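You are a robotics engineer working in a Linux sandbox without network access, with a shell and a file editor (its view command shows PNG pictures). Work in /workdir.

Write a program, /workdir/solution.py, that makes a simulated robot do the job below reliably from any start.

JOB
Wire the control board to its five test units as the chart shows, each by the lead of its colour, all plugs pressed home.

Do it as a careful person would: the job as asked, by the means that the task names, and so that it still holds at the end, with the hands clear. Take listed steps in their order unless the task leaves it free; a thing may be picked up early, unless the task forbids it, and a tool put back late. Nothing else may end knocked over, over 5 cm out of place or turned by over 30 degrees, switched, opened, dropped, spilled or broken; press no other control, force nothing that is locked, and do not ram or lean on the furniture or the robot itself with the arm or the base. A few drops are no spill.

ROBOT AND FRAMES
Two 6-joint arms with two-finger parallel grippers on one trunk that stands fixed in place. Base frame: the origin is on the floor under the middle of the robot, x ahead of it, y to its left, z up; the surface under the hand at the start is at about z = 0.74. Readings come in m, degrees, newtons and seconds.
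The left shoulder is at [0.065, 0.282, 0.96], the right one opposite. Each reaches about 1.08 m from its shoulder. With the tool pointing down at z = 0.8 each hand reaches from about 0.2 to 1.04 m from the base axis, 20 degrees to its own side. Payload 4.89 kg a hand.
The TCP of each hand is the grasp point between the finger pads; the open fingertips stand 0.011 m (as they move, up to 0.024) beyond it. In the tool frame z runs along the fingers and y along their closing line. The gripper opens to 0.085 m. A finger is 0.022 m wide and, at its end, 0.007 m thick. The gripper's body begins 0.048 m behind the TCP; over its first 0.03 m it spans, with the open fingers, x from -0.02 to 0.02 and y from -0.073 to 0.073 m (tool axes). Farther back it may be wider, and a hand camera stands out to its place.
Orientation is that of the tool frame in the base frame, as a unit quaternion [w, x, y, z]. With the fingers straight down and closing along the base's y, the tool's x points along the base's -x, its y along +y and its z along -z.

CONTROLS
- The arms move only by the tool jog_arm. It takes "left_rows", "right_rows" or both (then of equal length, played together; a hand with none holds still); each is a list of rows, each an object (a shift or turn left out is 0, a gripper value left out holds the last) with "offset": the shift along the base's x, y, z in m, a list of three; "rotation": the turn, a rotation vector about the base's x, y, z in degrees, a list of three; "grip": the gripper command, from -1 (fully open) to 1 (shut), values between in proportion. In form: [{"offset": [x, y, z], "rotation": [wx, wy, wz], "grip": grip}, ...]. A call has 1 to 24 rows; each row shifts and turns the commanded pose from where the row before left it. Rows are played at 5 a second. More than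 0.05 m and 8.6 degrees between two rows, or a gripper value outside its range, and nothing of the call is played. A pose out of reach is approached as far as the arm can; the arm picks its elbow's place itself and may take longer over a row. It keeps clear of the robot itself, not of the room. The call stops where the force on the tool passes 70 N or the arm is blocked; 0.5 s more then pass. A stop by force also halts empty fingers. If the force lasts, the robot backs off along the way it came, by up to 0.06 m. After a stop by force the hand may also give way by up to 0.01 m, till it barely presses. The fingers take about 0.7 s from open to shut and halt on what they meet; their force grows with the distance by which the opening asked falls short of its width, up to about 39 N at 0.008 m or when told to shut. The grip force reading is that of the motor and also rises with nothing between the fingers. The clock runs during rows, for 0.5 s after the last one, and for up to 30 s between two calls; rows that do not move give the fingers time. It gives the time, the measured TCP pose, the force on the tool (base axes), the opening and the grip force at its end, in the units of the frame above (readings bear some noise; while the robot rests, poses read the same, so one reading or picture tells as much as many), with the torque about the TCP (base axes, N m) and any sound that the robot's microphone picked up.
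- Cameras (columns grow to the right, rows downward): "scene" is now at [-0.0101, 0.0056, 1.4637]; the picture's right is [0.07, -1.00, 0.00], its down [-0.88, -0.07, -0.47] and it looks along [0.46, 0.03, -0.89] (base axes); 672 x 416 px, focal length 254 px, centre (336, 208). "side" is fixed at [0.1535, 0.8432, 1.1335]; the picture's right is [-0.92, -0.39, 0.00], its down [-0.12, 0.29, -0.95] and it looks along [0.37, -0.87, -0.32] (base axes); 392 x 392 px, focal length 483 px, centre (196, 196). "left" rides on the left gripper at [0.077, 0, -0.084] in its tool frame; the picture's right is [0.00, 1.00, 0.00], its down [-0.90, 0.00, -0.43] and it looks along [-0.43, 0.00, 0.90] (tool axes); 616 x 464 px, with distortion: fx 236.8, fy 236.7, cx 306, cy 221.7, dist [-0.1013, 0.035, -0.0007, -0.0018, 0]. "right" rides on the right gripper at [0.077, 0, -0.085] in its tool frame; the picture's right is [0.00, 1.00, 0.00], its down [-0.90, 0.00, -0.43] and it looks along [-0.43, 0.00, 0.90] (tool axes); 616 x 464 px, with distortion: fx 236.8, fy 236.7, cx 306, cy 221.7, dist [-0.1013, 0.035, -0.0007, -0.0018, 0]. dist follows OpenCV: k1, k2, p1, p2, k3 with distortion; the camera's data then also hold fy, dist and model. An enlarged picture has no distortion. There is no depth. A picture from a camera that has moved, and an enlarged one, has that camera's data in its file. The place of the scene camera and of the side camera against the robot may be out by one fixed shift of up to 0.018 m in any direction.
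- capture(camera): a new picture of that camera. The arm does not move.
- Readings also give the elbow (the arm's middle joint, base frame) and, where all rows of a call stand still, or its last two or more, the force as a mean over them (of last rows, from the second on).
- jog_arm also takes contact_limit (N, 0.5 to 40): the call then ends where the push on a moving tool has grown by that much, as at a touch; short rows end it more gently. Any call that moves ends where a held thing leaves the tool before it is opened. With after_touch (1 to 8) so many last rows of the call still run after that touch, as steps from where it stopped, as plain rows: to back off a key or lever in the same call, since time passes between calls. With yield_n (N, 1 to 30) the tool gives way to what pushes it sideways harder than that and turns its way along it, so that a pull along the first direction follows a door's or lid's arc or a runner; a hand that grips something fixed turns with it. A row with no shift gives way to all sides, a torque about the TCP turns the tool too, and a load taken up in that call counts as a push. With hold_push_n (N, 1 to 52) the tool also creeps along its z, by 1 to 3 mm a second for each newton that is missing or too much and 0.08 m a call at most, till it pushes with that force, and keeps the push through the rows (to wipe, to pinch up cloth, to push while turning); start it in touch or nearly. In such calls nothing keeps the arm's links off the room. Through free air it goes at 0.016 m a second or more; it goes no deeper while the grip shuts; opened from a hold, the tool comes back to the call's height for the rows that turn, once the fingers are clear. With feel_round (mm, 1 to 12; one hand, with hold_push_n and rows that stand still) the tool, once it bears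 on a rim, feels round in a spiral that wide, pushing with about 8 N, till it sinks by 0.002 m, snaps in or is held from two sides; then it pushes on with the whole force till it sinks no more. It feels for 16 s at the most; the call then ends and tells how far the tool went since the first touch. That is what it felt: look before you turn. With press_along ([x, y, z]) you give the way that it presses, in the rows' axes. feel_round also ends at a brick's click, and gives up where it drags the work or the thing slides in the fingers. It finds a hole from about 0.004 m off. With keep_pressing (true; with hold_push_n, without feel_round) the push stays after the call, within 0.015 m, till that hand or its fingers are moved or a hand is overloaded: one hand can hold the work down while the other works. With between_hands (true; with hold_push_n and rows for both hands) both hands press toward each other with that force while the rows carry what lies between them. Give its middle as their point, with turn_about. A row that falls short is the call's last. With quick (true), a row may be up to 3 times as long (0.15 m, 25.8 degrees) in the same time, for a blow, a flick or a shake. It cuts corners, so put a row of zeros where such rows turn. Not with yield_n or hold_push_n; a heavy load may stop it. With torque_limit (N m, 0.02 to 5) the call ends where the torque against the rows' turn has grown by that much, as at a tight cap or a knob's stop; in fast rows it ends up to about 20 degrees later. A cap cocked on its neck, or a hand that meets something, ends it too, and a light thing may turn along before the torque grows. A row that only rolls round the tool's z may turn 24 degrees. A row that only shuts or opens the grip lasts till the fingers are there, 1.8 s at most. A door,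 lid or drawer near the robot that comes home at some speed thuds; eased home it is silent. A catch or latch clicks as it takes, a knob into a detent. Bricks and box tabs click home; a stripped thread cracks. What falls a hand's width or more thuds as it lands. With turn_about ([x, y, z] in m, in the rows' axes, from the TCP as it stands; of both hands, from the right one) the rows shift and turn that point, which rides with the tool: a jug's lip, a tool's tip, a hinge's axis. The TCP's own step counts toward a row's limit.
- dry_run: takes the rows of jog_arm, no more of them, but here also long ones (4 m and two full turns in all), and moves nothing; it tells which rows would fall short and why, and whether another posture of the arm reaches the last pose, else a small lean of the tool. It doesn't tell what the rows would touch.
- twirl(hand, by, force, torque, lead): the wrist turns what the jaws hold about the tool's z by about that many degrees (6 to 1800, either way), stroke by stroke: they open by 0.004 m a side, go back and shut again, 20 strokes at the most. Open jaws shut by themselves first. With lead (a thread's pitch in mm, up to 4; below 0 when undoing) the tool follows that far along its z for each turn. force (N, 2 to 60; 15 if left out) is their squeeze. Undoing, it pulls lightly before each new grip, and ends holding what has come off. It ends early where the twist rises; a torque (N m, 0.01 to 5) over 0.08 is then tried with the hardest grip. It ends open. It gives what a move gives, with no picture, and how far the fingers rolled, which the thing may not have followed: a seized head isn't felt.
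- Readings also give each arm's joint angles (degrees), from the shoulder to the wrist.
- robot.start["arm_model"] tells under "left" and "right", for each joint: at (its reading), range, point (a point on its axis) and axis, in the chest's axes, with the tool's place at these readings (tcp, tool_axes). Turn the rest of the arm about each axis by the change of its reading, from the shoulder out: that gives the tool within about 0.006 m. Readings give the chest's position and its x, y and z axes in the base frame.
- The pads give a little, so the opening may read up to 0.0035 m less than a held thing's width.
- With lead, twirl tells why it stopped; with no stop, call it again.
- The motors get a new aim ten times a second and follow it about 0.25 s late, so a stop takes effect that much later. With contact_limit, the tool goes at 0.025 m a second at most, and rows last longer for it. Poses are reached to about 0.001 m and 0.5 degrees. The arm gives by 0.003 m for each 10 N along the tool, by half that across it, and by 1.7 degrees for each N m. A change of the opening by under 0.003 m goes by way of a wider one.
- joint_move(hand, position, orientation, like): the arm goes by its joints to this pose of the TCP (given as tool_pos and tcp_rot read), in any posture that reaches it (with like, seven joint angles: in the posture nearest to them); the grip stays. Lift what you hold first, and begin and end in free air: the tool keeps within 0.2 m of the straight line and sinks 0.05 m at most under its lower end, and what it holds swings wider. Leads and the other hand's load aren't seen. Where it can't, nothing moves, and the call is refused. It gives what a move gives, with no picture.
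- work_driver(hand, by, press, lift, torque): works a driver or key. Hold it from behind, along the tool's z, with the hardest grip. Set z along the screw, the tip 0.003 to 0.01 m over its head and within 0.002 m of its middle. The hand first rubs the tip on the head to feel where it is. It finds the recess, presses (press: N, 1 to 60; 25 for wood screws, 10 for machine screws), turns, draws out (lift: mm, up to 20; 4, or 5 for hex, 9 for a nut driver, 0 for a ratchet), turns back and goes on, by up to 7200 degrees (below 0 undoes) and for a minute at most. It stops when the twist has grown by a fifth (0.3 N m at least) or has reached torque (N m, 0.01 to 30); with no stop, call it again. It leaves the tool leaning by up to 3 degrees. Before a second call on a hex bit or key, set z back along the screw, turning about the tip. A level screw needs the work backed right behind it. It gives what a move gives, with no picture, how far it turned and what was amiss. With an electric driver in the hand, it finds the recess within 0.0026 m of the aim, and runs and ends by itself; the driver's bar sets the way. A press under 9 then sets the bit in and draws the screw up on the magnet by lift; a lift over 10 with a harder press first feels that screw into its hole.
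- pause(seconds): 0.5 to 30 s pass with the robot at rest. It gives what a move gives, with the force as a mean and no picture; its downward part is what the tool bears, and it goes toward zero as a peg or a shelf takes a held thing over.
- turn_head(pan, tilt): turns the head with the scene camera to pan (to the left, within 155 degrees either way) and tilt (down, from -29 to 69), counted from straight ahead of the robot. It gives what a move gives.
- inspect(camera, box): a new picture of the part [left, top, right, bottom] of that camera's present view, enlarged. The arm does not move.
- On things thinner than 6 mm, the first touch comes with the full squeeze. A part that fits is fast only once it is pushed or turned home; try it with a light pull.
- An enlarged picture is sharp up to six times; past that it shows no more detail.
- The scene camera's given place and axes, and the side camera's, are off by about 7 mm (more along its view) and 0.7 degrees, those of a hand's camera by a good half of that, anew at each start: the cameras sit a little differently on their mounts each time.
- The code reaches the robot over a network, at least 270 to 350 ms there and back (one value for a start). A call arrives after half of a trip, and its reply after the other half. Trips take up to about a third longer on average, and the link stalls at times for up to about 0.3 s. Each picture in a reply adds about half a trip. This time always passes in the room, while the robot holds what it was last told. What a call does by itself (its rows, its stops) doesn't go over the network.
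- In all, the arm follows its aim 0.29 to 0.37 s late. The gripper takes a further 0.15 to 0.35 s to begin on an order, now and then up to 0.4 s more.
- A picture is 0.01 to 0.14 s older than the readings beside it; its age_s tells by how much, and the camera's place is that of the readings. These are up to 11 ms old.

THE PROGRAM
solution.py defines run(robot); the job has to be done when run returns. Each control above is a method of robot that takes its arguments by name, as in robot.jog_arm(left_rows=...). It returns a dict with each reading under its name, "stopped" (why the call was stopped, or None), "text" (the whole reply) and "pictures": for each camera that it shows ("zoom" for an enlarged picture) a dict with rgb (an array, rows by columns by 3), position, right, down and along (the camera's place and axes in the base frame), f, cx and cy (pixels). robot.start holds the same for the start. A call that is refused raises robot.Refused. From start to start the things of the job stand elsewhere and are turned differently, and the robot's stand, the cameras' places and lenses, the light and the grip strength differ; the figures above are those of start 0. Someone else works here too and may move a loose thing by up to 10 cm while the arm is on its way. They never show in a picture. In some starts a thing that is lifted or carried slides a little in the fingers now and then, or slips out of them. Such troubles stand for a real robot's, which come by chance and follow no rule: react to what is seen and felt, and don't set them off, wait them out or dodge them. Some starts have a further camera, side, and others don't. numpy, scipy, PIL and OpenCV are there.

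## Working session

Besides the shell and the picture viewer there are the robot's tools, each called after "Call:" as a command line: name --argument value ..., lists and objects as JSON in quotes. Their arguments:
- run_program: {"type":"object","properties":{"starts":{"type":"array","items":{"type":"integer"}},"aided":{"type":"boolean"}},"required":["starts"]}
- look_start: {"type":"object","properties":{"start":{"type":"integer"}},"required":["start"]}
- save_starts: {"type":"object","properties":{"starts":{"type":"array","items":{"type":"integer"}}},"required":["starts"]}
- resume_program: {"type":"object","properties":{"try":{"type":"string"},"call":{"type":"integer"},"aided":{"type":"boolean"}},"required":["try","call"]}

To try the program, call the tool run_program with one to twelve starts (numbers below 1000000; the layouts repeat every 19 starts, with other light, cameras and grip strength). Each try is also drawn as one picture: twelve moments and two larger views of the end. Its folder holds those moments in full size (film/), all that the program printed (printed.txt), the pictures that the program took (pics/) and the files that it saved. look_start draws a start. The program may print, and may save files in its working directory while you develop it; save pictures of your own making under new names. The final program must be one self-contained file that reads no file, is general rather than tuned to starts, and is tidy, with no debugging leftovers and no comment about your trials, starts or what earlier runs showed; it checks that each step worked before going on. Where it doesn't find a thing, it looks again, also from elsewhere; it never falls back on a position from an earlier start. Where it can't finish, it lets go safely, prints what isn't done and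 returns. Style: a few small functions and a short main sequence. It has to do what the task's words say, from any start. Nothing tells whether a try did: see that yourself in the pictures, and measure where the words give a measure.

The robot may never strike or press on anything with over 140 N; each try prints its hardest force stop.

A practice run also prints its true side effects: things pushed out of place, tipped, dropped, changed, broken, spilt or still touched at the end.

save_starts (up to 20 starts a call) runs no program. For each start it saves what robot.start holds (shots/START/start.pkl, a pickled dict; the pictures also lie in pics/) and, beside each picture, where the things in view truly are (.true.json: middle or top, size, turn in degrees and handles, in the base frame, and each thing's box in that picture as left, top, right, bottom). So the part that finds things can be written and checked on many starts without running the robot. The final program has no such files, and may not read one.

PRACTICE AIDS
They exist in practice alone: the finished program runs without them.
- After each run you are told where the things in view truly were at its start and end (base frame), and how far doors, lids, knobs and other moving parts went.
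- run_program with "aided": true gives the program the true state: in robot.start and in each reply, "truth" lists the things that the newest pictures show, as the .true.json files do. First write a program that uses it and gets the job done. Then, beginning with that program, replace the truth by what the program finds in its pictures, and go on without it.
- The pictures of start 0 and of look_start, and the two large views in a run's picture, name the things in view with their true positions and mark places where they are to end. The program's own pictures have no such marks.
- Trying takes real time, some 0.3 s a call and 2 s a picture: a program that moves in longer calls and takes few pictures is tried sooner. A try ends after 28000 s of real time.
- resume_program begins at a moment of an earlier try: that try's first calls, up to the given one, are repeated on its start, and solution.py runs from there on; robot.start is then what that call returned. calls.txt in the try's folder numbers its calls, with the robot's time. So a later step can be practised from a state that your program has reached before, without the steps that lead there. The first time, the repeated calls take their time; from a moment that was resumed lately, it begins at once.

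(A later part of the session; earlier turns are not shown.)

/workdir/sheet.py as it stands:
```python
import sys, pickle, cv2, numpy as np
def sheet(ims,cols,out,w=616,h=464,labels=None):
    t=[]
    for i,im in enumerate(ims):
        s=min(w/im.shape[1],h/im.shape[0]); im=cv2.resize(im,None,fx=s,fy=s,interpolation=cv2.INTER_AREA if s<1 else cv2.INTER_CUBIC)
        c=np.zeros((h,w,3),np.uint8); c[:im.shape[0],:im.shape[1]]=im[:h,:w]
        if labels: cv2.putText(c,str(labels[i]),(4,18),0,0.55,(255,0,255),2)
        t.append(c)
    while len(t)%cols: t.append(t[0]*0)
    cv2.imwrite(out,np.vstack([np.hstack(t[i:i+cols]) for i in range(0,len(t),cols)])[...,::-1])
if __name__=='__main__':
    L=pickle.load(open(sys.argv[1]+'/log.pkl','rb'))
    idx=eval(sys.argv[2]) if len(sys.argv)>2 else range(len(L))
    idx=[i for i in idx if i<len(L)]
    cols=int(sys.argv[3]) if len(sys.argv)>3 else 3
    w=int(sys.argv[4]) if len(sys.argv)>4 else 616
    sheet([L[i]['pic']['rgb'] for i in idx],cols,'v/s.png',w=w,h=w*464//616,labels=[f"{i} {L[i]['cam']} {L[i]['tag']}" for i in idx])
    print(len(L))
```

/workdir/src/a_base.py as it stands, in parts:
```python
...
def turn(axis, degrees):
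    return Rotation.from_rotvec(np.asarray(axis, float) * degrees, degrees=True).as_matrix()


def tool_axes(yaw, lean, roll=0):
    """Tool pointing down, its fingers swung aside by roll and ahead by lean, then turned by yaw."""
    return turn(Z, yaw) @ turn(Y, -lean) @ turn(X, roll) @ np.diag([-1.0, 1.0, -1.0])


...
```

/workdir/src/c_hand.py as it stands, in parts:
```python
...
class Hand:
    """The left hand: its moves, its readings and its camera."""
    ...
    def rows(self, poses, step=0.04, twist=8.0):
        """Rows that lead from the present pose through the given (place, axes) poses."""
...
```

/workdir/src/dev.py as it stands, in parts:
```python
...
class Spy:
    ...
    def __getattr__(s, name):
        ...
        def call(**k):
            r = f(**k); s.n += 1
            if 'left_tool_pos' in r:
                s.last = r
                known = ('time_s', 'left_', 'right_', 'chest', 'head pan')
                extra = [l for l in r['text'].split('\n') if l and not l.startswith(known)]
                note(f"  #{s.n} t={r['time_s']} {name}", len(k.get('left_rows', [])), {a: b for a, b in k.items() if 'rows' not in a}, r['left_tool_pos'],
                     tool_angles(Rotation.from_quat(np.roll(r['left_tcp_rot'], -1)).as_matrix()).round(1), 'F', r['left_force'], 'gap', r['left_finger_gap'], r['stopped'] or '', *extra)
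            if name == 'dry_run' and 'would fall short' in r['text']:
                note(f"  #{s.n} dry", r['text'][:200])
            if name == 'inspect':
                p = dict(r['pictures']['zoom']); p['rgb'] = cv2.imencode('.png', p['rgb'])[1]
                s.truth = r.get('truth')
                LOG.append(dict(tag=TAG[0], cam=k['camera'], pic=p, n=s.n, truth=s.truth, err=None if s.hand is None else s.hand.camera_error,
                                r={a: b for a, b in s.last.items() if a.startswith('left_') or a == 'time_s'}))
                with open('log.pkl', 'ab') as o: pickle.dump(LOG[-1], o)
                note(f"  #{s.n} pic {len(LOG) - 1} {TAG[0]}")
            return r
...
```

```bash
cd /workdir && cat > dv.py <<'E'
import pickle, cv2, numpy as np, sys
from sheet import sheet
def load(run):
    L=[]
    with open(run+'/log.pkl','rb') as f:
        while True:
            try: l=pickle.load(f)
            except EOFError: break
            L.append(l)
    return L
def pic(l):
    p=dict(l['pic']); p['rgb']=cv2.imdecode(p['rgb'],1); return p
if __name__=='__main__':
    L=load('runs/'+sys.argv[1]); q=sys.argv[2]
    idx=eval(q) if q[0] in '[r(' and q[-1] in '])' else [i for i,l in enumerate(L) if any(l['tag'].startswith(k) for k in q.split(','))]
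    idx=[i for i in idx if i<len(L)]
    cols=int(sys.argv[3]) if len(sys.argv)>3 else 4; w=int(sys.argv[4]) if len(sys.argv)>4 else 460
    sheet([pic(L[i])['rgb'] for i in idx],cols,'v/s.png',w=w,h=w*3//4,labels=[f"{i} {L[i]['tag']}" for i in idx]); print(len(L),idx)
E
sed -n 1,75p runs/008_start2/detail.txt | cut -c1-260 | grep -v ' pic ' | tail -52; python3 dv.py 008_start2 over,end 4 460
```

```text
  #1 t=3.1 jog_arm 0 {} [0.6345, 0.3327, 0.9975] [ 0. -0.  0.] F [0.8, 0.0, 0.1] gap 0.0852  right joints allow a turn about the tool's z of: [180.0, -160.0]
  #2 t=6.2 jog_arm 10 {} [0.329, 0.4204, 1.1491] [0.  0.1 0. ] F [0.0, -0.1, -0.1] gap 0.0852  left joints allow a turn about the tool's z of: [140.0, -200.0]
  #3 t=7.7 turn_head 0 {'pan': 0, 'tilt': 50} [0.3291, 0.4204, 1.1492] [ 0. -0.  0.] F [0.7, 0.6, 0.5] gap 0.0852 
  #6 t=12.1 jog_arm 11 {} [0.4713, 0.1691, 0.931] [ 0. -0.  0.] F [-0.2, -0.4, 0.1] gap 0.0852  left joints allow a turn about the tool's z of: [190.0, -160.0]
  #8 t=15.2 jog_arm 6 {} [0.4705, 0.0006, 0.9305] [ 0. -0.  0.] F [0.4, -0.4, -0.7] gap 0.0852  left joints allow a turn about the tool's z of: [200.0, -140.0]
  #10 t=18.1 jog_arm 6 {} [0.4701, -0.1698, 0.9294] [ 0. -0.  0.] F [-0.1, -0.5, -0.9] gap 0.0852  left joints allow a turn about the tool's z of: [220.0, -130.0]
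  #12 t=22.2 jog_arm 12 {} [0.4623, 0.2591, 0.8743] [ 0.  -0.  -0.1] F [-0.5, 0.5, -0.2] gap 0.0852  left joints allow a turn about the tool's z of: [170.0, -170.0]
  #14 t=25.3 jog_arm 7 {} [0.4004, 0.1509, 0.8786] [ 0.2 39.7  0.2] F [0.1, -0.3, -0.1] gap 0.0852  left joints allow a turn about the tool's z of: [200.0, -150.0]
  #16 t=29.3 jog_arm 12 {} [0.4573, 0.0561, 0.8793] [-70.2  -9.9  -0.3] F [-0.3, 0.1, -0.5] gap 0.0852  left joints allow a turn about the tool's z of: [130.0, -210.0]
  #18 t=32.8 jog_arm 10 {} [0.4642, 0.0732, 0.8756] [0.2 0.1 0.1] F [0.1, 1.1, -0.1] gap 0.0852  left joints allow a turn about the tool's z of: [200.0, -140.0]
  #20 t=36.4 jog_arm 10 {} [0.4584, 0.095, 0.878] [ 69.9 -10.1   0. ] F [0.6, -0.1, 0.2] gap 0.0852  left joints allow a turn about the tool's z of: [260.0, -80.0]
  #22 t=40.1 jog_arm 11 {} [0.5031, 0.0731, 0.8758] [ -0.2 -40.1  -0.2] F [-0.7, 0.5, -0.3] gap 0.0852  left joints allow a turn about the tool's z of: [190.0, -160.0]
  #24 t=43.1 jog_arm 7 {} [0.4631, -0.1283, 0.8768] [ 0.  -0.1  0.2] F [0.9, -0.6, 0.6] gap 0.0852  left joints allow a turn about the tool's z of: [210.0, -130.0]
  #26 t=46.0 jog_arm 7 {} [0.4007, -0.0585, 0.8762] [-0.  40.4 -0.6] F [-0.2, 0.1, 0.6] gap 0.0852  left joints allow a turn about the tool's z of: [220.0, -130.0]
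{'brown': (array([0.4498, 0.134 , 0.7767]), array([0.45  , 0.22  , 0.7769])), 'red': (array([0.4498, 0.0702, 0.7768]), array([0.45  , 0.2999, 0.7768])), 'yellow': (array([0.4498, 0.102 , 0.7768]), array([ 0.45  , -0.0698,  0.7766])), 'white': (array([0.4499, 0
  #28 t=51.1 jog_arm 11 {} [0.4496, 0.0304, 1.0023] [-0.1 -9.9  0.2] F [0.6, 0.4, -0.4] gap 0.0852  left joints allow a turn about the tool's z of: [200.0, -140.0]
PLUG brown True {'name': 'brown plug', 'centre': [0.329, 0.003, 0.746], 'size': [0.016, 0.013, 0.042], 'yaw': 19.0, 'tilt': 90, 'foot_top_z': [0.74, 0.753]}
  #30 t=53.6 jog_arm 5 {} [0.3822, -0.0668, 0.9401] [  0.  -10.3   0.3] F [0.3, -0.7, 0.0] gap 0.0852  left joints allow a turn about the tool's z of: [210.0, -130.0]
  #32 t=56.2 jog_arm 5 {} [0.3798, 0.071, 0.9395] [ 0.  -9.8  0. ] F [1.2, -0.2, -0.3] gap 0.0852  left joints allow a turn about the tool's z of: [200.0, -140.0]
  #35 t=60.9 jog_arm 14 {} [0.3313, -0.0116, 0.8067] [-70.7 -45.3   0. ] F [0.4, -0.6, 0.3] gap 0.0323  left joints allow a turn about the tool's z of: [160.0, -190.0]
  #37 t=62.9 jog_arm 2 {} [0.3337, -0.0125, 0.7739] [-71.2 -44.8  -0.2] F [0.0, 0.5, -1.3] gap 0.0323  left joints allow a turn about the tool's z of: [160.0, -190.0]
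  #38 t=64.3 jog_arm 2 {} [0.3335, -0.0115, 0.7729] [-71.2 -45.2   0.1] F [0.1, 0.3, 0.3] gap 0.0323  left joints allow a turn about the tool's z of: [160.0, -190.0]
  #39 t=65.8 jog_arm 2 {} [0.3336, -0.0116, 0.7738] [-70.8 -44.8  -0.3] F [0.0, -0.6, 0.1] gap 0.0323  left joints allow a turn about the tool's z of: [160.0, -190.0]
  #40 t=67.3 jog_arm 2 {'contact_limit': 8} [0.3337, -0.0105, 0.765] [-71.2 -45.3  -0. ] F [0.0, -0.2, 0.2] gap 0.0323  left joints allow a turn about the tool's z of: [160.0, -190.0]
  #41 t=69.3 jog_arm 2 {} [0.3337, -0.0104, 0.765] [-70.9 -45.2   0.4] F [0.0, -0.1, -0.4] gap 0.0157  left joints allow a turn about the tool's z of: [160.0, -190.0]
  #42 t=70.8 jog_arm 2 {} [0.3345, -0.0128, 0.7952] [-70.6 -44.9   0.1] F [-0.9, 0.2, 0.3] gap 0.0157  left joints allow a turn about the tool's z of: [160.0, -190.0]
  #44 t=77.1 jog_arm 24 {} [0.3828, 0.1363, 0.879] [-0.6 45.   0.6] F [0.2, -0.5, 0.2] gap 0.0157  left joints allow a turn about the tool's z of: [200.0, -140.0]
  #45 t=78.8 jog_arm 3 {} [0.4019, 0.1368, 0.8206] [-0.7 45.   0.5] F [-0.4, 0.8, 0.4] gap 0.0157  left joints allow a turn about the tool's z of: [200.0, -140.0]
INHAND {'name': 'brown plug', 'centre': [0.42, 0.137, 0.806], 'size': [0.016, 0.013, 0.042], 'yaw': 89.0, 'tilt': 1, 'foot_top_z': [0.785, 0.827]} exp centre [0.421  0.1366 0.8065]
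  #47 t=81.6 jog_arm 6 {} [0.4358, 0.1335, 0.8131] [ 0.3 44.9 -0.1] F [-0.3, -0.3, -0.3] gap 0.0157  left joints allow a turn about the tool's z of: [200.0, -150.0]
  #48 t=83.1 jog_arm 2 {} [0.43, 0.1333, 0.8149] [ 0.4 44.9 -0.2] F [-0.3, -0.6, -0.5] gap 0.0157  left joints allow a turn about the tool's z of: [200.0, -150.0]
  #49 t=84.5 jog_arm 2 {} [0.4312, 0.1355, 0.8159] [-0.2 44.9 -0.2] F [0.8, -0.4, 0.6] gap 0.0157  left joints allow a turn about the tool's z of: [190.0, -150.0]
  #50 t=86.0 jog_arm 2 {} [0.4303, 0.1343, 0.8148] [-0.2 44.9 -0. ] F [-1.1, 0.0, -0.6] gap 0.0157  left joints allow a turn about the tool's z of: [200.0, -150.0]
  #52 t=91.2 jog_arm 5 {'hold_push_n': 16, 'feel_round': 5, 'press_along': [0, 0, -1]} [0.4292, 0.1336, 0.801] [ 0.  48.8  0.5] F [0.5, 0.4, 1.5] gap 0.0157 stopped in row 5 (left hand): it sank and bears again, or is held from two sides; the commanded pose is
  #54 t=93.7 jog_arm 2 {} [0.4292, 0.1337, 0.8011] [ 0.  48.8  0.5] F [0.1, -0.5, -1.2] gap 0.0208  left joints allow a turn about the tool's z of: [200.0, -150.0]
  #55 t=95.2 jog_arm 2 {} [0.399, 0.1342, 0.8283] [ 0.1 45.  -0.1] F [-0.7, 0.1, -0.6] gap 0.0208  left joints allow a turn about the tool's z of: [200.0, -140.0]
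  #57 t=97.3 jog_arm 3 {} [0.3592, 0.1337, 0.8586] [ 0.1 45.  -0.1] F [0.2, 0.3, -0.4] gap 0.0208  left joints allow a turn about the tool's z of: [200.0, -140.0]
RESULT brown 0 ok d10.9 g15.7 y19
  #58 t=100.7 jog_arm 12 {} [0.4492, 0.0287, 0.9981] [ 0.  -9.9  0.5] F [0.5, 0.3, 0.5] gap 0.0849  left joints allow a turn about the tool's z of: [200.0, -140.0]
PLUG brown False {'name': 'brown plug', 'centre': [0.369, 0.005, 0.751], 'size': [0.016, 0.013, 0.042], 'yaw': -28.0, 'tilt': 74, 'foot_top_z': [0.737, 0.765]}
  #60 t=103.0 jog_arm 4 {} [0.4231, -0.0638, 0.9401] [ -0.1 -10.   -0.1] F [0.4, -0.5, -0.4] gap 0.0849  left joints allow a turn about the tool's z of: [210.0, -130.0]
  #62 t=105.6 jog_arm 5 {} [0.4163, 0.0724, 0.9413] [ -0.1 -10.   -0.4] F [-0.2, -0.6, -0.6] gap 0.0849  left joints allow a turn about the tool's z of: [200.0, -150.0]
  #65 t=111.5 jog_arm 20 {} [0.361, -0.005, 0.8084] [-117.9  -45.2    0.5] F [0.2, -0.4, 0.2] gap 0.032  left joints allow a turn about the tool's z of: [120.0, -220.0]
  #67 t=113.5 jog_arm 2 {} [0.3633, -0.0109, 0.7769] [-117.8  -44.9   -0.1] F [-1.2, 0.2, -1.0] gap 0.032  left joints allow a turn about the tool's z of: [120.0, -220.0]
  #68 t=114.9 jog_arm 2 {} [0.3624, -0.0078, 0.776] [-118.3  -44.9   -0.2] F [0.4, -0.1, 0.7] gap 0.032  left joints allow a turn about the tool's z of: [120.0, -220.0]
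  #69 t=116.3 jog_arm 2 {} [0.3602, -0.009, 0.7762] [-117.3  -45.1    0.7] F [0.5, -0.1, 0.8] gap 0.032  left joints allow a turn about the tool's z of: [120.0, -220.0]
  #70 t=117.9 jog_arm 2 {'contact_limit': 8} [0.3612, -0.0101, 0.7697] [-118.6  -45.4   -0.4] F [-1.0, -1.4, 5.6] gap 0.0324  left joints allow a turn about the tool's z of: [120.0, -220.0]
  #71 t=120.1 jog_arm 2 {} [0.3612, -0.0083, 0.7682] [-118.7  -45.4   -0.5] F [0.4, 0.4, -0.1] gap 0.0244  left joints allow a turn about the tool's z of: [120.0, -220.0]
  #72 t=121.5 jog_arm 2 {} [0.3635, -0.0102, 0.7987] [-117.9  -44.8   -0.1] F [0.2, 0.3, -0.4] gap 0.0244  left joints allow a turn about the tool's z of: [120.0, -220.0]
105 [12, 21, 30, 39, 44, 49, 58, 63, 68, 77, 86, 95, 104]
```

View /workdir/v/s.png

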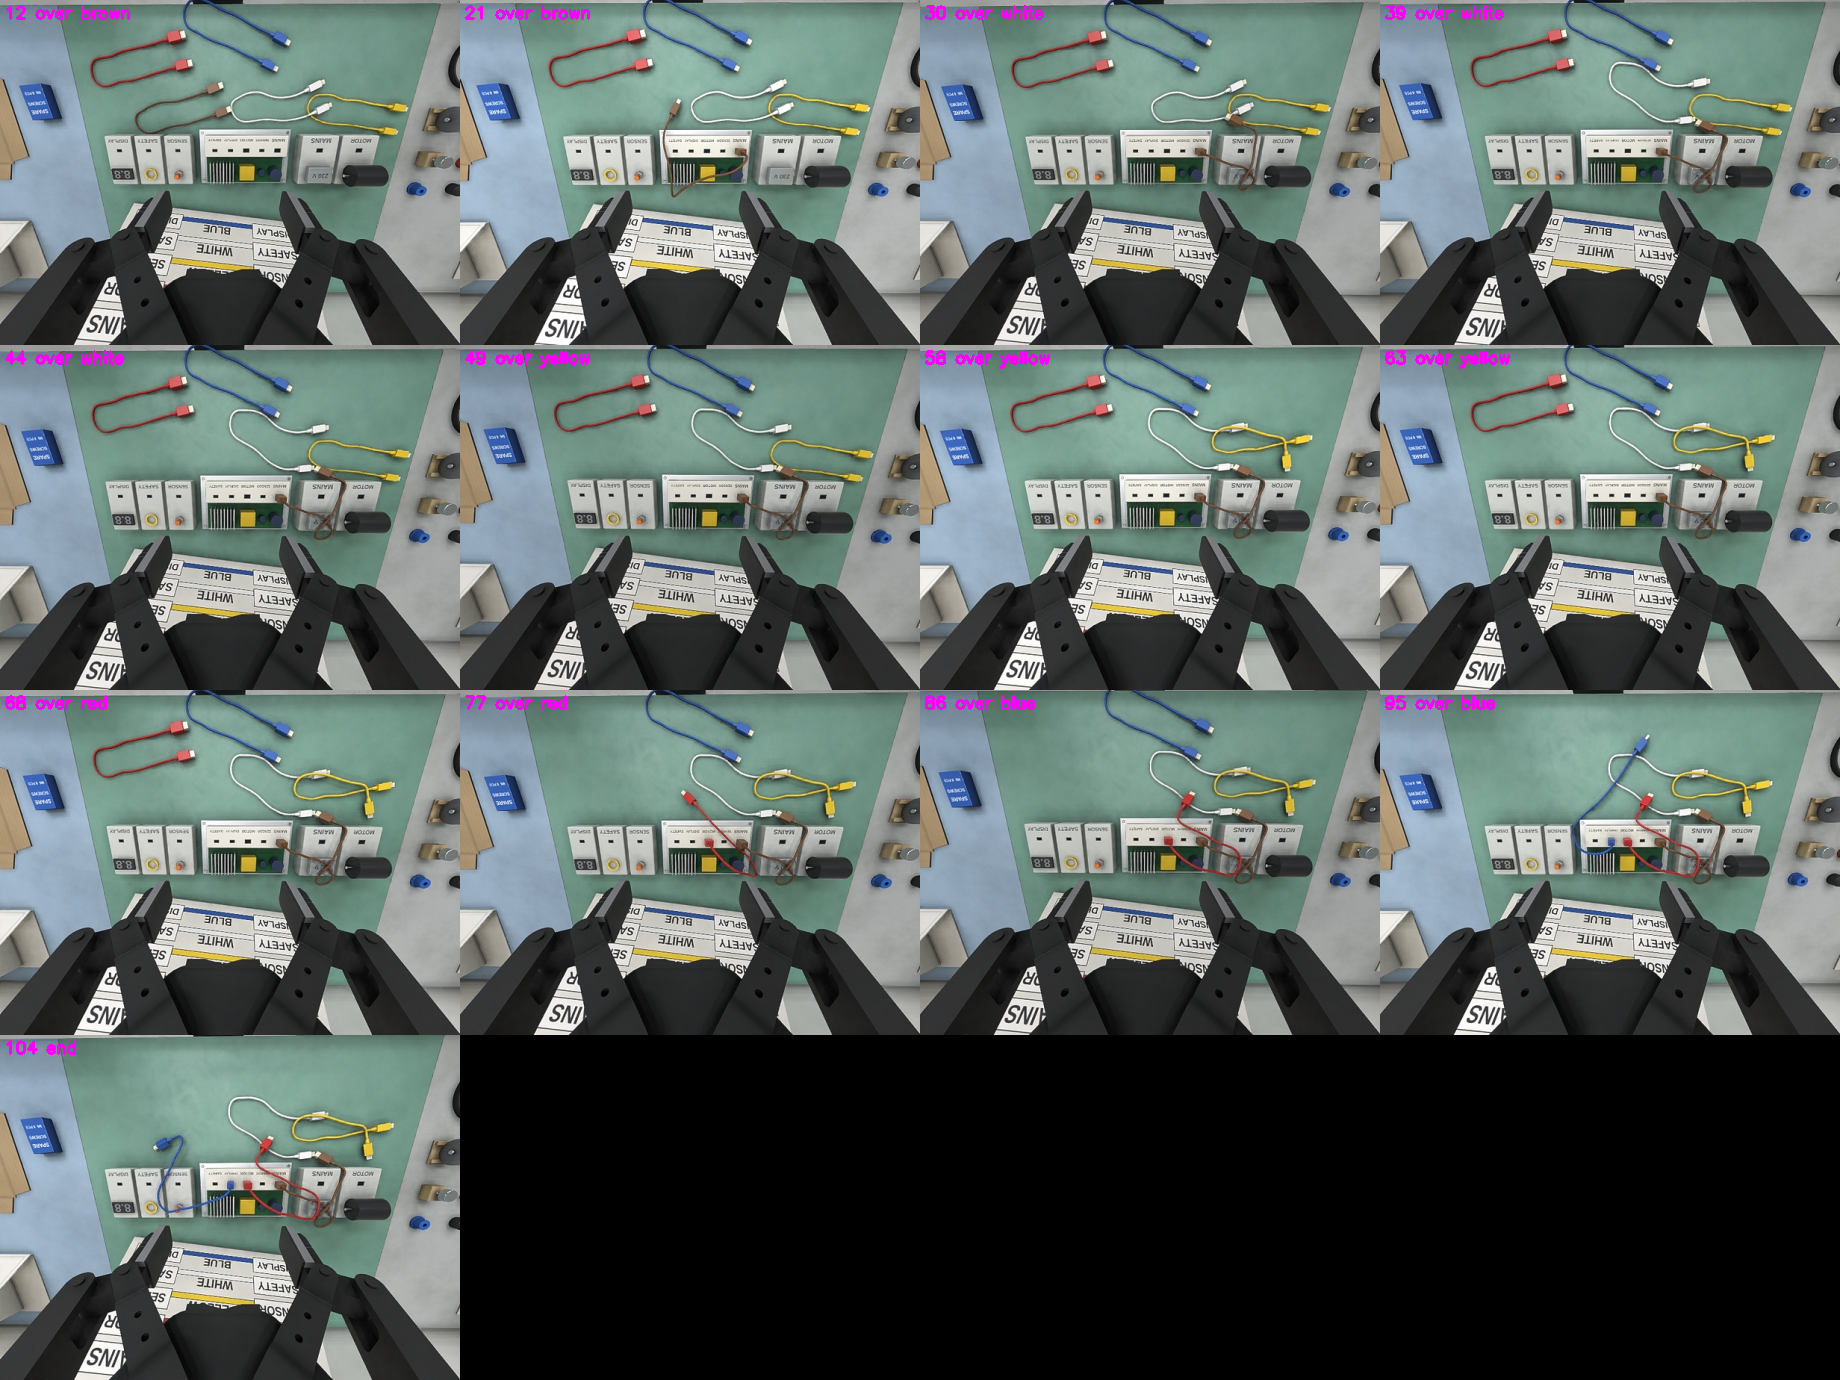

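```bash
cd /workdir && sed -i "s/known = ('time_s', 'left_', 'right_', 'chest', 'head pan')/known = ('time_s', 'left_', 'right_', 'chest', 'head pan', 'left joints', 'right joints')/" src/dev.py; for s in 1 2 3 4; do echo == $s; grep -hE "stopped|short|blocked|RESULT|PLUG" runs/008_start$s/detail.txt | grep -v "it sank and" | sed -E 's/left joints allow.*//; s/the commanded pose is.*//' | grep -v PLUG | cut -c1-330 | head -24; done
```

```text
== 1
RESULT brown 0 ok d10.5 g16.0 y-5
  #69 t=117.1 jog_arm 2 {'contact_limit': 8} [0.3991, -0.0147, 0.7807] [-32.4 -44.6   0.8] F [-1.9, -0.7, 2.4] gap 0.0315 stopped in row 2 (left hand): the force on the tool changed by as much as was asked; the commanded pose now lies on the row's line, as far along as the tool got 
RESULT brown 1 empty
  #84 t=139.3 jog_arm 2 {'contact_limit': 8} [0.3924, -0.0143, 0.7743] [-38.1 -45.    0.2] F [-0.3, -0.6, 0.9] gap 0.0321 stopped in row 2 (left hand): the force on the tool changed by as much as was asked; the commanded pose now lies on the row's line, as far along as the tool got 
RESULT brown 1 empty
  #107 t=178.2 jog_arm 6 {} [0.4296, -0.041, 0.816] [-0.4 45.   0.2] F [-0.6, -0.8, -0.1] gap 0.0 stopped in row 6 (left hand): the held thing left the tool; 
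RESULT white 0 FAIL d12.8 g14.0 y4
RESULT white 1 FAIL d0.0 g13.1 y49
  #163 t=298.4 jog_arm 24 {} [0.3484, 0.283, 0.8809] [-68.9  45.3  -0.1] F [-0.1, 0.3, 0.5] gap 0.0129  left hand out of reach, approached as far as the arm can: row 17 (row 17: the arm would meet the robot's body; short by 0.02 m and 6.0 degrees) 
  #164 t=299.7 jog_arm 4 {} [0.3483, 0.2828, 0.8808] [-68.9  45.2  -0.2] F [0.1, -0.1, -0.8] gap 0.0129  left hand out of reach, approached as far as the arm can: row 1 (row 1: the arm would meet the robot's body; short by 0.027 m and 8.0 degrees) 
  #166 t=301.5 jog_arm 24 {} [0.3483, 0.2828, 0.8808] [-68.9  45.2  -0.2] F [0.0, -1.2, -0.5] gap 0.0129  left hand out of reach, approached as far as the arm can: row 1 (row 1: the arm would meet the robot's body; short by 0.009 m and 3.0 degrees) 
  #167 t=302.8 jog_arm 5 {} [0.3483, 0.2828, 0.8808] [-68.9  45.2  -0.2] F [0.5, -0.3, -0.7] gap 0.0129  left hand out of reach, approached as far as the arm can: row 1 (row 1: the arm would meet the robot's body; short by 0.01 m and 3.0 degrees) 
  #168 t=304.0 jog_arm 10 {} [0.3483, 0.2828, 0.8808] [-68.9  45.2  -0.2] F [-0.3, 0.0, 1.1] gap 0.0129  left hand out of reach, approached as far as the arm can: row 1 (row 1: the arm would meet the robot's body; short by 0.028 m and 8.0 degrees) 
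  #169 t=305.3 jog_arm 10 {} [0.3483, 0.2828, 0.8808] [-68.9  45.2  -0.2] F [-0.4, 0.7, 0.1] gap 0.0129  left hand out of reach, approached as far as the arm can: row 1 (row 1: the arm would meet the robot's body; short by 0.029 m and 8.0 degrees) 
  #170 t=306.6 jog_arm 10 {} [0.3483, 0.2828, 0.8808] [-68.9  45.2  -0.2] F [0.6, 0.4, -0.8] gap 0.0129  left hand out of reach, approached as far as the arm can: row 1 (row 1: the arm would meet the robot's body; short by 0.029 m and 8.0 degrees) 
  #172 t=320.3 jog_arm 5 {'hold_push_n': 16, 'feel_round': 5, 'press_along': [0, 0, -1]} [0.3481, 0.2829, 0.8784] [-68.9  45.2  -0.2] F [-0.8, 0.2, -0.6] gap 0.0129  left hand out of reach, approached as far as the arm can: row 1, 2, 3, 4, 5 (row 1: the arm would meet the robot's body; short by 0.0 m and 0.0 degrees) 
  #175 t=323.9 jog_arm 10 {} [0.3481, 0.2829, 0.8784] [-68.9  45.2  -0.2] F [-0.1, -0.1, 0.7] gap 0.0211  left hand out of reach, approached as far as the arm can: row 1 (row 1: the arm would meet the robot's body; short by 0.005 m and 8.0 degrees) 
  #177 t=325.8 jog_arm 10 {} [0.3481, 0.2829, 0.8784] [-68.9  45.2  -0.2] F [0.1, 0.8, 1.3] gap 0.0211  left hand out of reach, approached as far as the arm can: row 1 (row 1: the arm would meet the robot's body; short by 0.006 m and 8.0 degrees) 
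RESULT yellow 0 FAIL d-66.0 g12.9 y11
  #194 t=354.3 jog_arm 24 {} [0.3279, 0.3074, 0.8812] [37.  32.2  0.1] F [-0.1, -0.1, 0.2] gap 0.0186  left hand out of reach, approached as far as the arm can: row 14 (row 14: the arm would meet the robot's body; short by 0.0 m and 6.0 degrees) 
  #198 t=366.3 jog_arm 16 {} [0.4169, -0.1165, 0.8134] [ 0.  45.1  0.2] F [0.2, -0.5, 0.5] gap 0.0001 stopped in row 14 (left hand): the held thing left the tool; 
RESULT yellow 1 FAIL d11.4 g18.6 y127
RESULT red 0 ok d10.2 g16.2 y-2
  #243 dry left hand would fall short: row 5 (row 5: the arm would meet the other arm; short by 0.169 m and 2.0 degrees; no clear posture reaches the last pose from here; it does with the tool turned by [-7.0, 1
== 2
RESULT brown 0 ok d10.9 g15.7 y19
  #85 t=160.4 jog_arm 3 {} [0.3796, 0.2186, 0.8564] [ 0.3 36.8 -0.1] F [0.3, -1.3, 0.5] gap 0.0244  left hand out of reach, approached as far as the arm can: row 2 (row 2: the arm would meet the robot's body; short by 0.01 m and 0.0 degrees) 
RESULT brown 1 FAIL d9.4 g24.4 y-28
  #98 t=179.9 jog_arm 2 {'contact_limit': 8} [0.375, 0.2147, 0.7691] [-63.  -44.9   0.1] F [-0.7, -0.3, -0.3] gap 0.0319 stopped in row 2 (left hand): the force on the tool changed by as much as was asked; the commanded pose now lies on the row's line, as far along as the tool got 
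  #102 t=187.7 jog_arm 24 {} [0.3753, 0.2125, 0.8819] [-63.1  39.3  -0.1] F [-0.4, 0.9, 0.4] gap 0.0132  left hand out of reach, approached as far as the arm can: row 15 (row 15: the arm would meet the robot's body; short by 0.001 m and 6.0 degrees) 
  #103 t=189.1 jog_arm 2 {} [0.3769, 0.2127, 0.877] [-63.1  39.3  -0.1] F [-0.3, 0.1, -0.5] gap 0.0132  left hand out of reach, approached as far as the arm can: row 1 (row 1: the arm would meet the robot's body; short by 0.028 m and 0.0 degrees) 
  #105 t=190.9 jog_arm 24 {} [0.3769, 0.2127, 0.877] [-63.1  39.3  -0.1] F [0.5, -0.3, -0.8] gap 0.0132  left hand out of reach, approached as far as the arm can: row 1 (row 1: the arm would meet the robot's body; short by 0.009 m and 3.0 degrees) 
  #107 t=193.7 jog_arm 9 {} [0.3889, 0.1953, 0.8719] [-58.1  39.9   0.2] F [-0.1, -0.2, -1.4] gap 0.0132  left hand out of reach, approached as far as the arm can: row 1 (row 1: the arm would meet the robot's body; short by 0.009 m and 3.0 degrees) 
  #108 t=194.9 jog_arm 9 {} [0.3889, 0.1953, 0.872] [-58.1  40.    0.2] F [0.2, 0.0, -0.5] gap 0.0132  left hand out of reach, approached as far as the arm can: row 1 (row 1: the arm would meet the robot's body; short by 0.025 m and 7.0 degrees) 
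  #109 t=196.1 jog_arm 9 {} [0.3889, 0.1953, 0.872] [-58.1  40.    0.2] F [0.0, 0.0, 0.0] gap 0.0132  left hand out of reach, approached as far as the arm can: row 1 (row 1: the arm would meet the robot's body; short by 0.025 m and 7.0 degrees) 
  #111 t=209.9 jog_arm 5 {'hold_push_n': 16, 'feel_round': 5, 'press_along': [0, 0, -1]} [0.3889, 0.1953, 0.872] [-58.1  40.    0.2] F [-0.8, 0.1, -0.6] gap 0.0128  left hand out of reach, approached as far as the arm can: row 1, 2, 3, 4, 5 (row 1: the arm would meet the robot's body; short by 0.0 m and 0.0 degrees) 
  #114 t=213.5 jog_arm 9 {} [0.3889, 0.1953, 0.872] [-58.1  40.    0.2] F [0.0, 0.0, 0.3] gap 0.0207  left hand out of reach, approached as far as the arm can: row 1 (row 1: the arm would meet the robot's body; short by 0.005 m and 7.0 degrees) 
  #116 t=215.3 jog_arm 9 {} [0.3889, 0.1953, 0.8719] [-58.1  39.9   0.2] F [-0.3, 0.3, 0.5] gap 0.0207  left hand out of reach, approached as far as the arm can: row 1 (row 1: the arm would meet the robot's body; short by 0.007 m and 7.0 degrees) 
RESULT white 0 FAIL d-59.1 g13.2 y27
  #129 t=235.3 jog_arm 2 {'contact_limit': 8} [0.3914, 0.1744, 0.776] [-81.7 -43.1   3.5] F [-4.9, 0.1, 2.3] gap 0.0313 stopped in row 1 (left hand): the force on the tool changed by as much as was asked; the commanded pose now lies on the row's line, as far along as the tool got 
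  #131 t=238.6 jog_arm 2 {} [0.3921, 0.1765, 0.7854] [-83.6 -44.4   1. ] F [0.5, -0.4, 0.8] gap 0.0001 stopped in row 2 (left hand): the held thing left the tool; 
RESULT white 1 empty
  #142 t=255.6 jog_arm 2 {} [0.3946, 0.1754, 0.7929] [-84.8 -45.    0.5] F [-2.0, -0.9, 1.3] gap 0.0319 stopped in row 2 (left hand): the force on the tool passed its limit at 70 N (the readings are from after the stop); 
  #143 t=257.0 jog_arm 2 {'contact_limit': 8} [0.3949, 0.1752, 0.7929] [-84.7 -45.1   0.6] F [-1.0, 0.3, 1.3] gap 0.0319 stopped in row 1 (left hand): the force on the tool changed by as much as was asked; the commanded pose now lies on the row's line, as far along as the tool got 
RESULT white 1 empty
  #159 t=283.4 jog_arm 2 {'contact_limit': 8} [0.412, 0.3624, 0.7726] [-98.6 -45.    0.2] F [-0.1, 1.1, 1.3] gap 0.032 stopped in row 2 (left hand): the force on the tool changed by as much as was asked; the commanded pose now lies on the row's line, as far along as the tool got 
  #163 t=292.5 jog_arm 24 {} [0.3969, 0.2644, 0.8808] [-63.1  44.9   0.8] F [0.8, -0.2, -0.3] gap 0.013  left hand out of reach, approached as far as the arm can: row 20 (row 20: the arm would meet the robot's body; short by 0.004 m and 1.0 degrees) 
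  #164 t=293.7 jog_arm 7 {} [0.3969, 0.2645, 0.8806] [-62.9  44.9   0.8] F [1.0, 0.1, -0.5] gap 0.013  left hand out of reach, approached as far as the arm can: row 1 (row 1: the arm would meet the robot's body; short by 0.02 m and 8.0 degrees) 
  #166 t=295.5 jog_arm 22 {} [0.3969, 0.2645, 0.8806] [-62.9  44.9   0.8] F [0.5, -0.2, -0.9] gap 0.013  left hand out of reach, approached as far as the arm can: row 1 (row 1: the arm would meet the robot's body; short by 0.01 m and 3.0 degrees) 
== 3
RESULT brown 0 FAIL d8.3 g16.1 y-14
  #70 t=126.5 jog_arm 2 {'contact_limit': 8} [0.4532, -0.029, 0.7814] [-18.4 -44.9   0.4] F [-0.1, -0.3, 2.2] gap 0.0316 stopped in row 2 (left hand): the force on the tool changed by as much as was asked; the commanded pose now lies on the row's line, as far along as the tool got 
RESULT brown 1 empty
  #86 t=149.2 jog_arm 2 {'contact_limit': 8} [0.438, -0.0289, 0.7733] [-47.9 -44.8  -0.1] F [0.8, -0.6, 0.4] gap 0.0318 stopped in row 2 (left hand): the force on the tool changed by as much as was asked; the commanded pose now lies on the row's line, as far along as the tool got 
RESULT brown 1 empty
  #101 t=171.4 jog_arm 2 {'contact_limit': 8} [0.436, 0.2579, 0.7711] [-76.5 -44.8  -0.5] F [0.4, 0.3, -0.1] gap 0.0322 stopped in row 2 (left hand): the force on the tool changed by as much as was asked; the commanded pose now lies on the row's line, as far along as the tool got 
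RESULT white 0 ok d10.0 g13.2 y14
  #131 t=217.8 jog_arm 2 {'contact_limit': 8} [0.4422, 0.0335, 0.7747] [ -2.9 -45.1  -0.1] F [0.2, -0.9, -0.3] gap 0.0318 stopped in row 2 (left hand): the force on the tool changed by as much as was asked; the commanded pose now lies on the row's line, as far along as the tool got 
RESULT white 1 empty
  #146 t=237.6 jog_arm 2 {} [0.4551, 0.0088, 0.7877] [-32.5 -45.4   2.7] F [-4.9, -1.0, 7.2] gap 0.0369 stopped in row 2 (left hand): the force on the tool passed its limit at 91 N (the readings are from after the stop); 
  #147 t=239.0 jog_arm 2 {'contact_limit': 8} [0.4557, 0.0088, 0.789] [-33.5 -45.1   1.5] F [-1.4, 0.0, 3.3] gap 0.0332 stopped in row 1 (left hand): the force on the tool changed by as much as was asked; the commanded pose now lies on the row's line, as far along as the tool got 
RESULT white 1 empty
  #166 t=271.1 jog_arm 24 {} [0.3698, 0.1945, 0.8799] [-70.9  45.1   0.2] F [-0.1, 0.5, 0.3] gap 0.0128  left hand out of reach, approached as far as the arm can: row 21 (row 21: the arm would meet the robot's body; short by 0.007 m and 3.0 degrees) 
  #167 t=272.3 jog_arm 9 {} [0.3698, 0.1949, 0.8798] [-70.5  45.1   0. ] F [1.2, 0.7, 0.5] gap 0.0128  left hand out of reach, approached as far as the arm can: row 1 (row 1: the arm would meet the robot's body; short by 0.016 m and 7.0 degrees) 
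  #169 t=273.9 jog_arm 23 {} [0.3698, 0.1949, 0.8798] [-70.5  45.1   0. ] F [-0.6, 0.6, -0.2] gap 0.0128  left hand out of reach, approached as far as the arm can: row 1 (row 1: the arm would meet the robot's body; short by 0.01 m and 4.0 degrees) 
  #170 t=275.1 jog_arm 10 {} [0.3698, 0.1949, 0.8798] [-70.5  45.1   0. ] F [-0.3, -0.6, 0.4] gap 0.0128  left hand out of reach, approached as far as the arm can: row 1 (row 1: the arm would meet the robot's body; short by 0.021 m and 8.0 degrees) 
  #171 t=276.3 jog_arm 10 {} [0.3698, 0.1949, 0.8798] [-70.5  45.1   0. ] F [-0.6, -0.2, -0.2] gap 0.0128  left hand out of reach, approached as far as the arm can: row 1 (row 1: the arm would meet the robot's body; short by 0.022 m and 8.0 degrees) 
  #172 t=277.4 jog_arm 10 {} [0.3698, 0.1949, 0.8798] [-70.5  45.1   0. ] F [0.1, -0.9, 0.0] gap 0.0128  left hand out of reach, approached as far as the arm can: row 1 (row 1: the arm would meet the robot's body; short by 0.021 m and 8.0 degrees) 
  #174 t=290.9 jog_arm 5 {'hold_push_n': 16, 'feel_round': 5, 'press_along': [0, 0, -1]} [0.3697, 0.1947, 0.876] [-70.5  45.1   0. ] F [0.0, -0.7, 0.3] gap 0.0128  left hand out of reach, approached as far as the arm can: row 1, 2, 3, 4, 5 (row 1: the arm would meet the robot's body; short by 0.0 m and 0.0 degrees) 
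  #177 t=294.4 jog_arm 10 {} [0.3697, 0.1947, 0.876] [-70.5  45.1   0. ] F [0.2, -0.3, 0.1] gap 0.021  left hand out of reach, approached as far as the arm can: row 1 (row 1: the arm would meet the robot's body; short by 0.005 m and 8.0 degrees) 
  #179 t=296.1 jog_arm 10 {} [0.3697, 0.1947, 0.876] [-70.5  45.1   0. ] F [0.0, -0.1, -0.2] gap 0.021  left hand out of reach, approached as far as the arm can: row 1 (row 1: the arm would meet the robot's body; short by 0.005 m and 8.0 degrees) 
RESULT yellow 0 FAIL d-62.7 g12.8 y-22
RESULT yellow 1 FAIL d-0.5 g18.2 y128
RESULT red 0 FAIL d1.6 g15.8 y-4
== 4
RESULT brown 0 ok d9.9 g15.9 y-1
  #68 t=112.1 jog_arm 2 {'contact_limit': 8} [0.4464, -0.0301, 0.7824] [-46.  -45.2   0.9] F [-2.0, 0.4, 1.3] gap 0.0323 stopped in row 2 (left hand): the force on the tool changed by as much as was asked; the commanded pose now lies on the row's line, as far along as the tool got 
RESULT brown 1 empty
  #92 t=156.7 jog_arm 5 {'hold_push_n': 16, 'feel_round': 5, 'press_along': [0, 0, -1]} [0.4786, 0.1185, 0.8069] [ 1.3 30.4 -0.1] F [-0.5, 0.0, 0.7] gap 0.0 stopped in row 5 (left hand): the held thing left the tool; 
RESULT brown 1 FAIL d10.2 g24.3 y33
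RESULT white 0 ok d9.3 g12.9 y-1
  #133 dry left hand would fall short: row 5 (row 5: the arm would meet the robot's body; short by 0.166 m and 0.0 degrees; no clear posture reaches the last pose from here; it does with the tool turned by [-6.0
RESULT white 1 unreach -151
  #150 t=244.8 jog_arm 24 {} [0.3818, 0.2597, 0.8798] [-60.1  37.2   0.2] F [0.9, 0.6, 0.7] gap 0.0132  left hand out of reach, approached as far as the arm can: row 15 (row 15: the arm would meet the robot's body; short by 0.0 m and 8.0 degrees) 
  #151 t=245.9 jog_arm 2 {} [0.3818, 0.2599, 0.8787] [-60.1  37.2   0.2] F [-0.4, -0.6, -0.6] gap 0.0132  left hand out of reach, approached as far as the arm can: row 1 (row 1: the arm would meet the robot's body; short by 0.03 m and 0.0 degrees) 
  #153 t=247.6 jog_arm 24 {} [0.3818, 0.2599, 0.8788] [-60.1  37.2   0.2] F [0.0, -0.4, -0.3] gap 0.0132  left hand out of reach, approached as far as the arm can: row 1 (row 1: the arm would meet the robot's body; short by 0.01 m and 2.0 degrees) 
  #154 t=248.8 jog_arm 8 {} [0.3818, 0.2599, 0.8788] [-60.1  37.2   0.2] F [-0.6, -0.3, -0.9] gap 0.0128  left hand out of reach, approached as far as the arm can: row 1 (row 1: the arm would meet the robot's body; short by 0.01 m and 2.0 degrees) 
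  #155 t=250.0 jog_arm 9 {} [0.3818, 0.2599, 0.8788] [-60.1  37.2   0.2] F [0.5, 0.1, 0.4] gap 0.0128  left hand out of reach, approached as far as the arm can: row 1 (row 1: the arm would meet the robot's body; short by 0.035 m and 8.0 degrees) 
  #156 t=251.2 jog_arm 9 {} [0.3818, 0.2599, 0.8788] [-60.1  37.2   0.2] F [0.1, -0.7, -0.6] gap 0.0128  left hand out of reach, approached as far as the arm can: row 1 (row 1: the arm would meet the robot's body; short by 0.036 m and 8.0 degrees) 
  #157 t=252.4 jog_arm 9 {} [0.3818, 0.2599, 0.8788] [-60.1  37.2   0.2] F [0.6, -0.9, 0.0] gap 0.0128  left hand out of reach, approached as far as the arm can: row 1 (row 1: the arm would meet the robot's body; short by 0.035 m and 8.0 degrees) 
  #159 t=265.9 jog_arm 5 {'hold_push_n': 16, 'feel_round': 5, 'press_along': [0, 0, -1]} [0.3818, 0.2599, 0.8788] [-60.1  37.2   0.2] F [-0.4, 0.6, -0.3] gap 0.0128  left hand out of reach, approached as far as the arm can: row 1, 2, 3, 4, 5 (row 1: the arm would meet the robot's body; short by 0.0 m and 0.0 degrees) 
  #162 t=269.4 jog_arm 9 {} [0.3818, 0.2599, 0.8788] [-60.1  37.2   0.2] F [0.5, -0.2, 0.3] gap 0.0208  left hand out of reach, approached as far as the arm can: row 1 (row 1: the arm would meet the robot's body; short by 0.004 m and 8.0 degrees) 
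  #164 t=271.1 jog_arm 9 {} [0.3818, 0.2599, 0.8788] [-60.1  37.2   0.2] F [0.2, -0.2, 0.5] gap 0.0208  left hand out of reach, approached as far as the arm can: row 1 (row 1: the arm would meet the robot's body; short by 0.006 m and 8.0 degrees) 
RESULT yellow 0 FAIL d-66.1 g13.2 y30
  #177 t=291.3 jog_arm 2 {'contact_limit': 8} [0.3474, 0.2546, 0.769] [ 78.1 -45.1   0.4] F [-0.2, -0.5, 0.5] gap 0.0314 stopped in row 2 (left hand): the force on the tool changed by as much as was asked; the commanded pose now lies on the row's line, as far along as the tool got 
RESULT yellow 1 FAIL d7.2 g18.3 y168
RESULT red 0 ok d9.7 g15.9 y21
RESULT red 1 FAIL d6.5 g13.7 y-51
RESULT blue 0 ok d8.7 g12.3 y-3
```

```bash
cd /workdir && python3 - <<'E'
from dv import *
ims=[];lab=[]
for s in (1,2,3,4):
    L=load(f'runs/008_start{s}')
    for i,l in enumerate(L):
        if l['tag'].startswith('close') and L[i-1]['tag'].startswith('over'):
            c=l['tag'].split()[1]
            n=sum(1 for m in L[:i] if m['tag']=='home '+c)
            if n==1 and f'{s}{c}' not in [x.split()[0] for x in lab]: ims.append(pic(l)['rgb']); lab.append(f'{s}{c} {i}')
sheet(ims,5,'v/s.png',w=380,h=285,labels=lab)
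E
```

```text
(no output)
```

View /workdir/v/s.png

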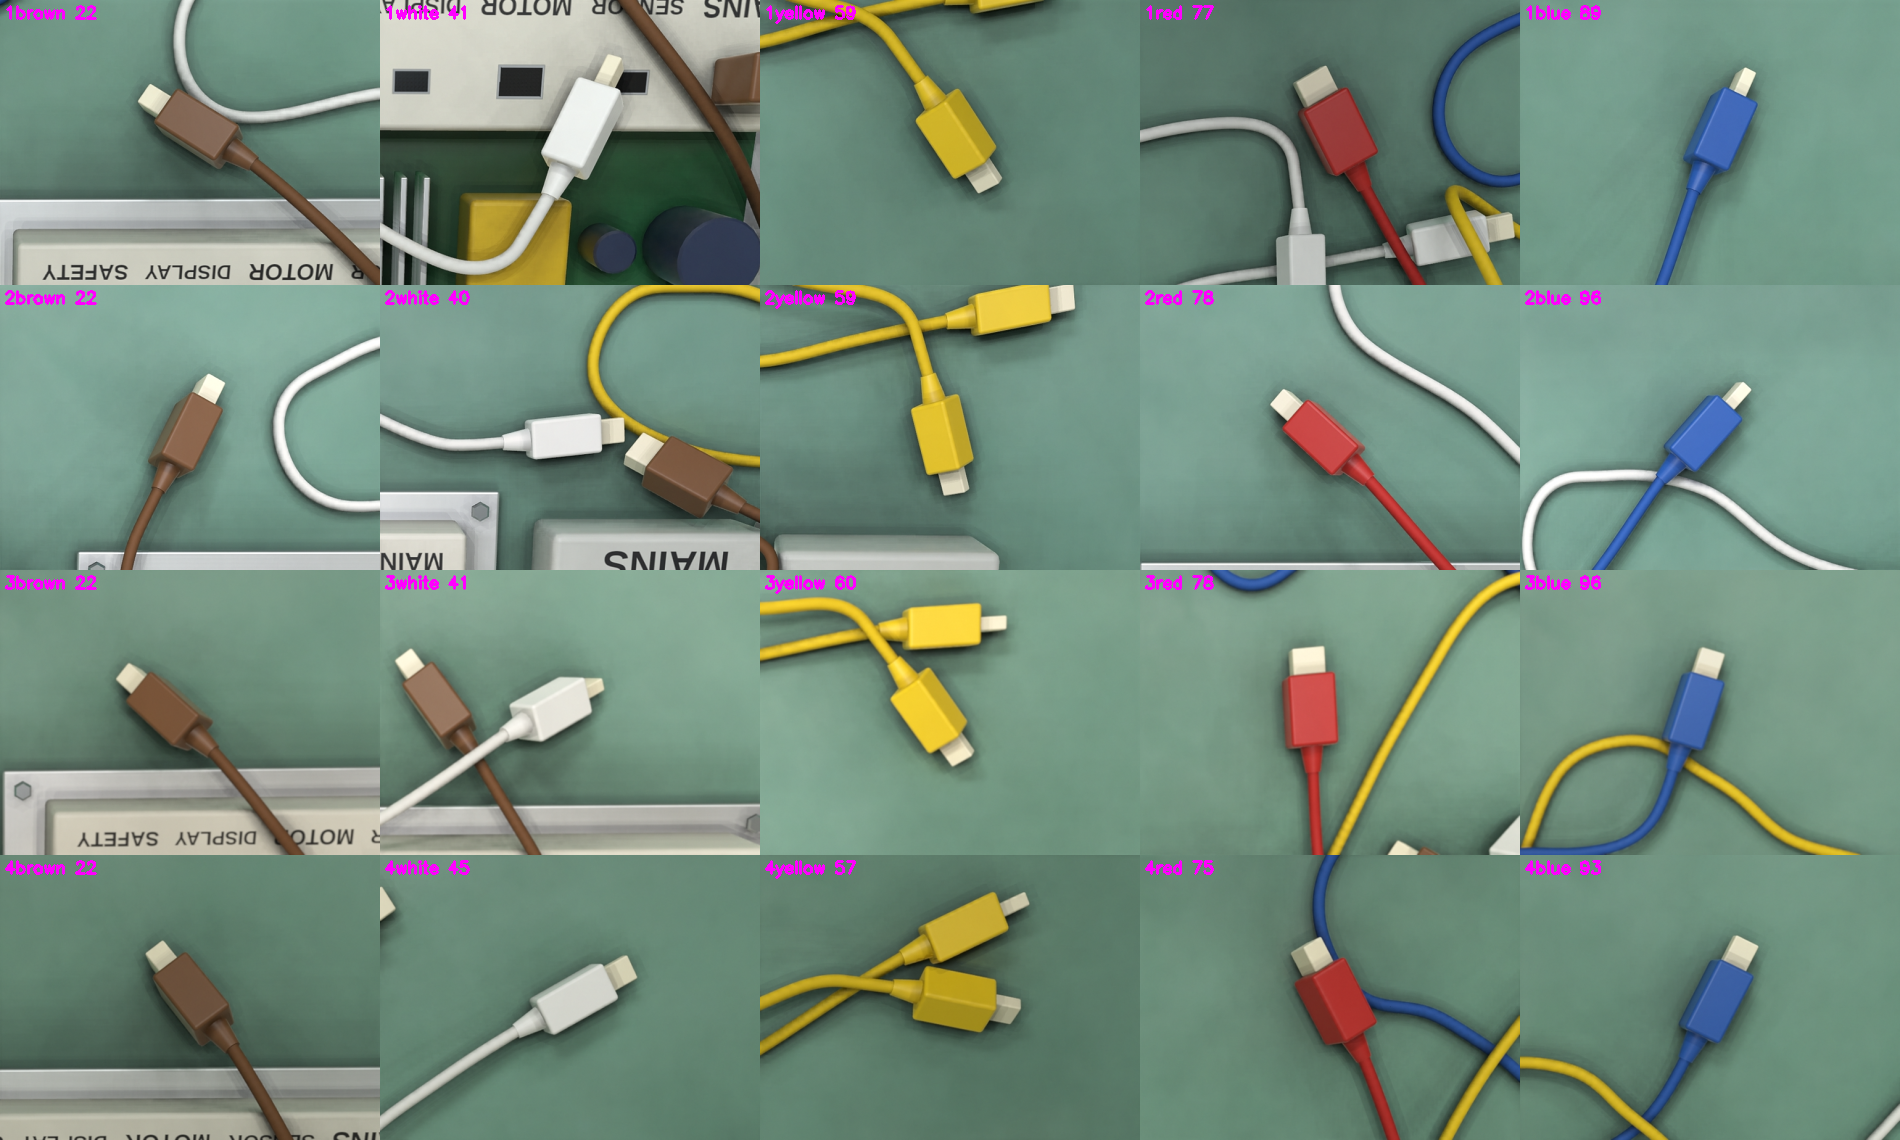

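```bash
cd /workdir && cat > src/reach.py <<'E'
def run(robot):
    import pickle
    out = {}
    for h, o, sg in (('left', 'right', 1), ('right', 'left', -1)):
        r = robot.pause(seconds=0.5)
        for name, goal in ((o, np.array([0.45, -0.33 * sg, 1.36])), (h, np.array([0.48, 0.1 * sg, 0.95]))):
            d = goal - r[name + '_tool_pos']; n = int(np.linalg.norm(d) / 0.04) + 1
            r = robot.jog_arm(**{name + '_rows': [{'offset': list(d / n)}] * n})
        hand = Hand(robot); hand.reading = {k.replace(h, 'left'): v for k, v in r.items() if k.startswith(h)}
        def ok(p, ax):
            t = robot.dry_run(**{h + '_rows': hand.rows([(hand.place, ax), (p + 0.06 * Z, ax), (p, ax)], 0.25, 40)})['text']
            return '.' if 'fall short' not in t else 'B' if "robot's body" in t else 'O' if 'other arm' in t else 'x'
        lines = []
        for x in (0.45, 0.5):
            for y in (-0.31, -0.21, -0.11, 0.0, 0.12, 0.22, 0.3):
                s = ''
                for yaw in (-135, -90, -45, 0, 45, 90):
                    for phi in (15, 30, 45):
                        ax = tool_axes(yaw, phi)
                        s += ok(np.array([x, y, 0.805]) - 0.02 * turn(Z, yaw) @ X, ax)
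                    s += ' '
                lines.append(f'{h} ins {x} {y:5} {s}')
        for x in (0.22, 0.3, 0.38):
            for y in (-0.3, -0.2, -0.05, 0.1, 0.25, 0.38):
                s = ''
                for yaw in (-180, -135, -90, -45, 0, 45, 90):
                    for e in (30, 45, 65):
                        s += ok(np.array([x, y, 0.765]) + 0.015 * turn(Z, yaw) @ X, tool_axes(yaw, e - 90))
                    s += ' '
                lines.append(f'{h} pick {x} {y:5} {s}')
        open('map.txt', 'a').write('\n'.join(lines) + '\n')
E
cat src/a_base.py src/b_survey.py src/c_hand.py src/reach.py > solution.py; ls runs/008_start3/film
```

```text
00_0s.png
01_20s.png
02_49s.png
03_75s.png
04_115s.png
05_145s.png
06_181s.png
07_229s.png
08_291s.png
09_372s.png
10_462s.png
11_556s.png
```

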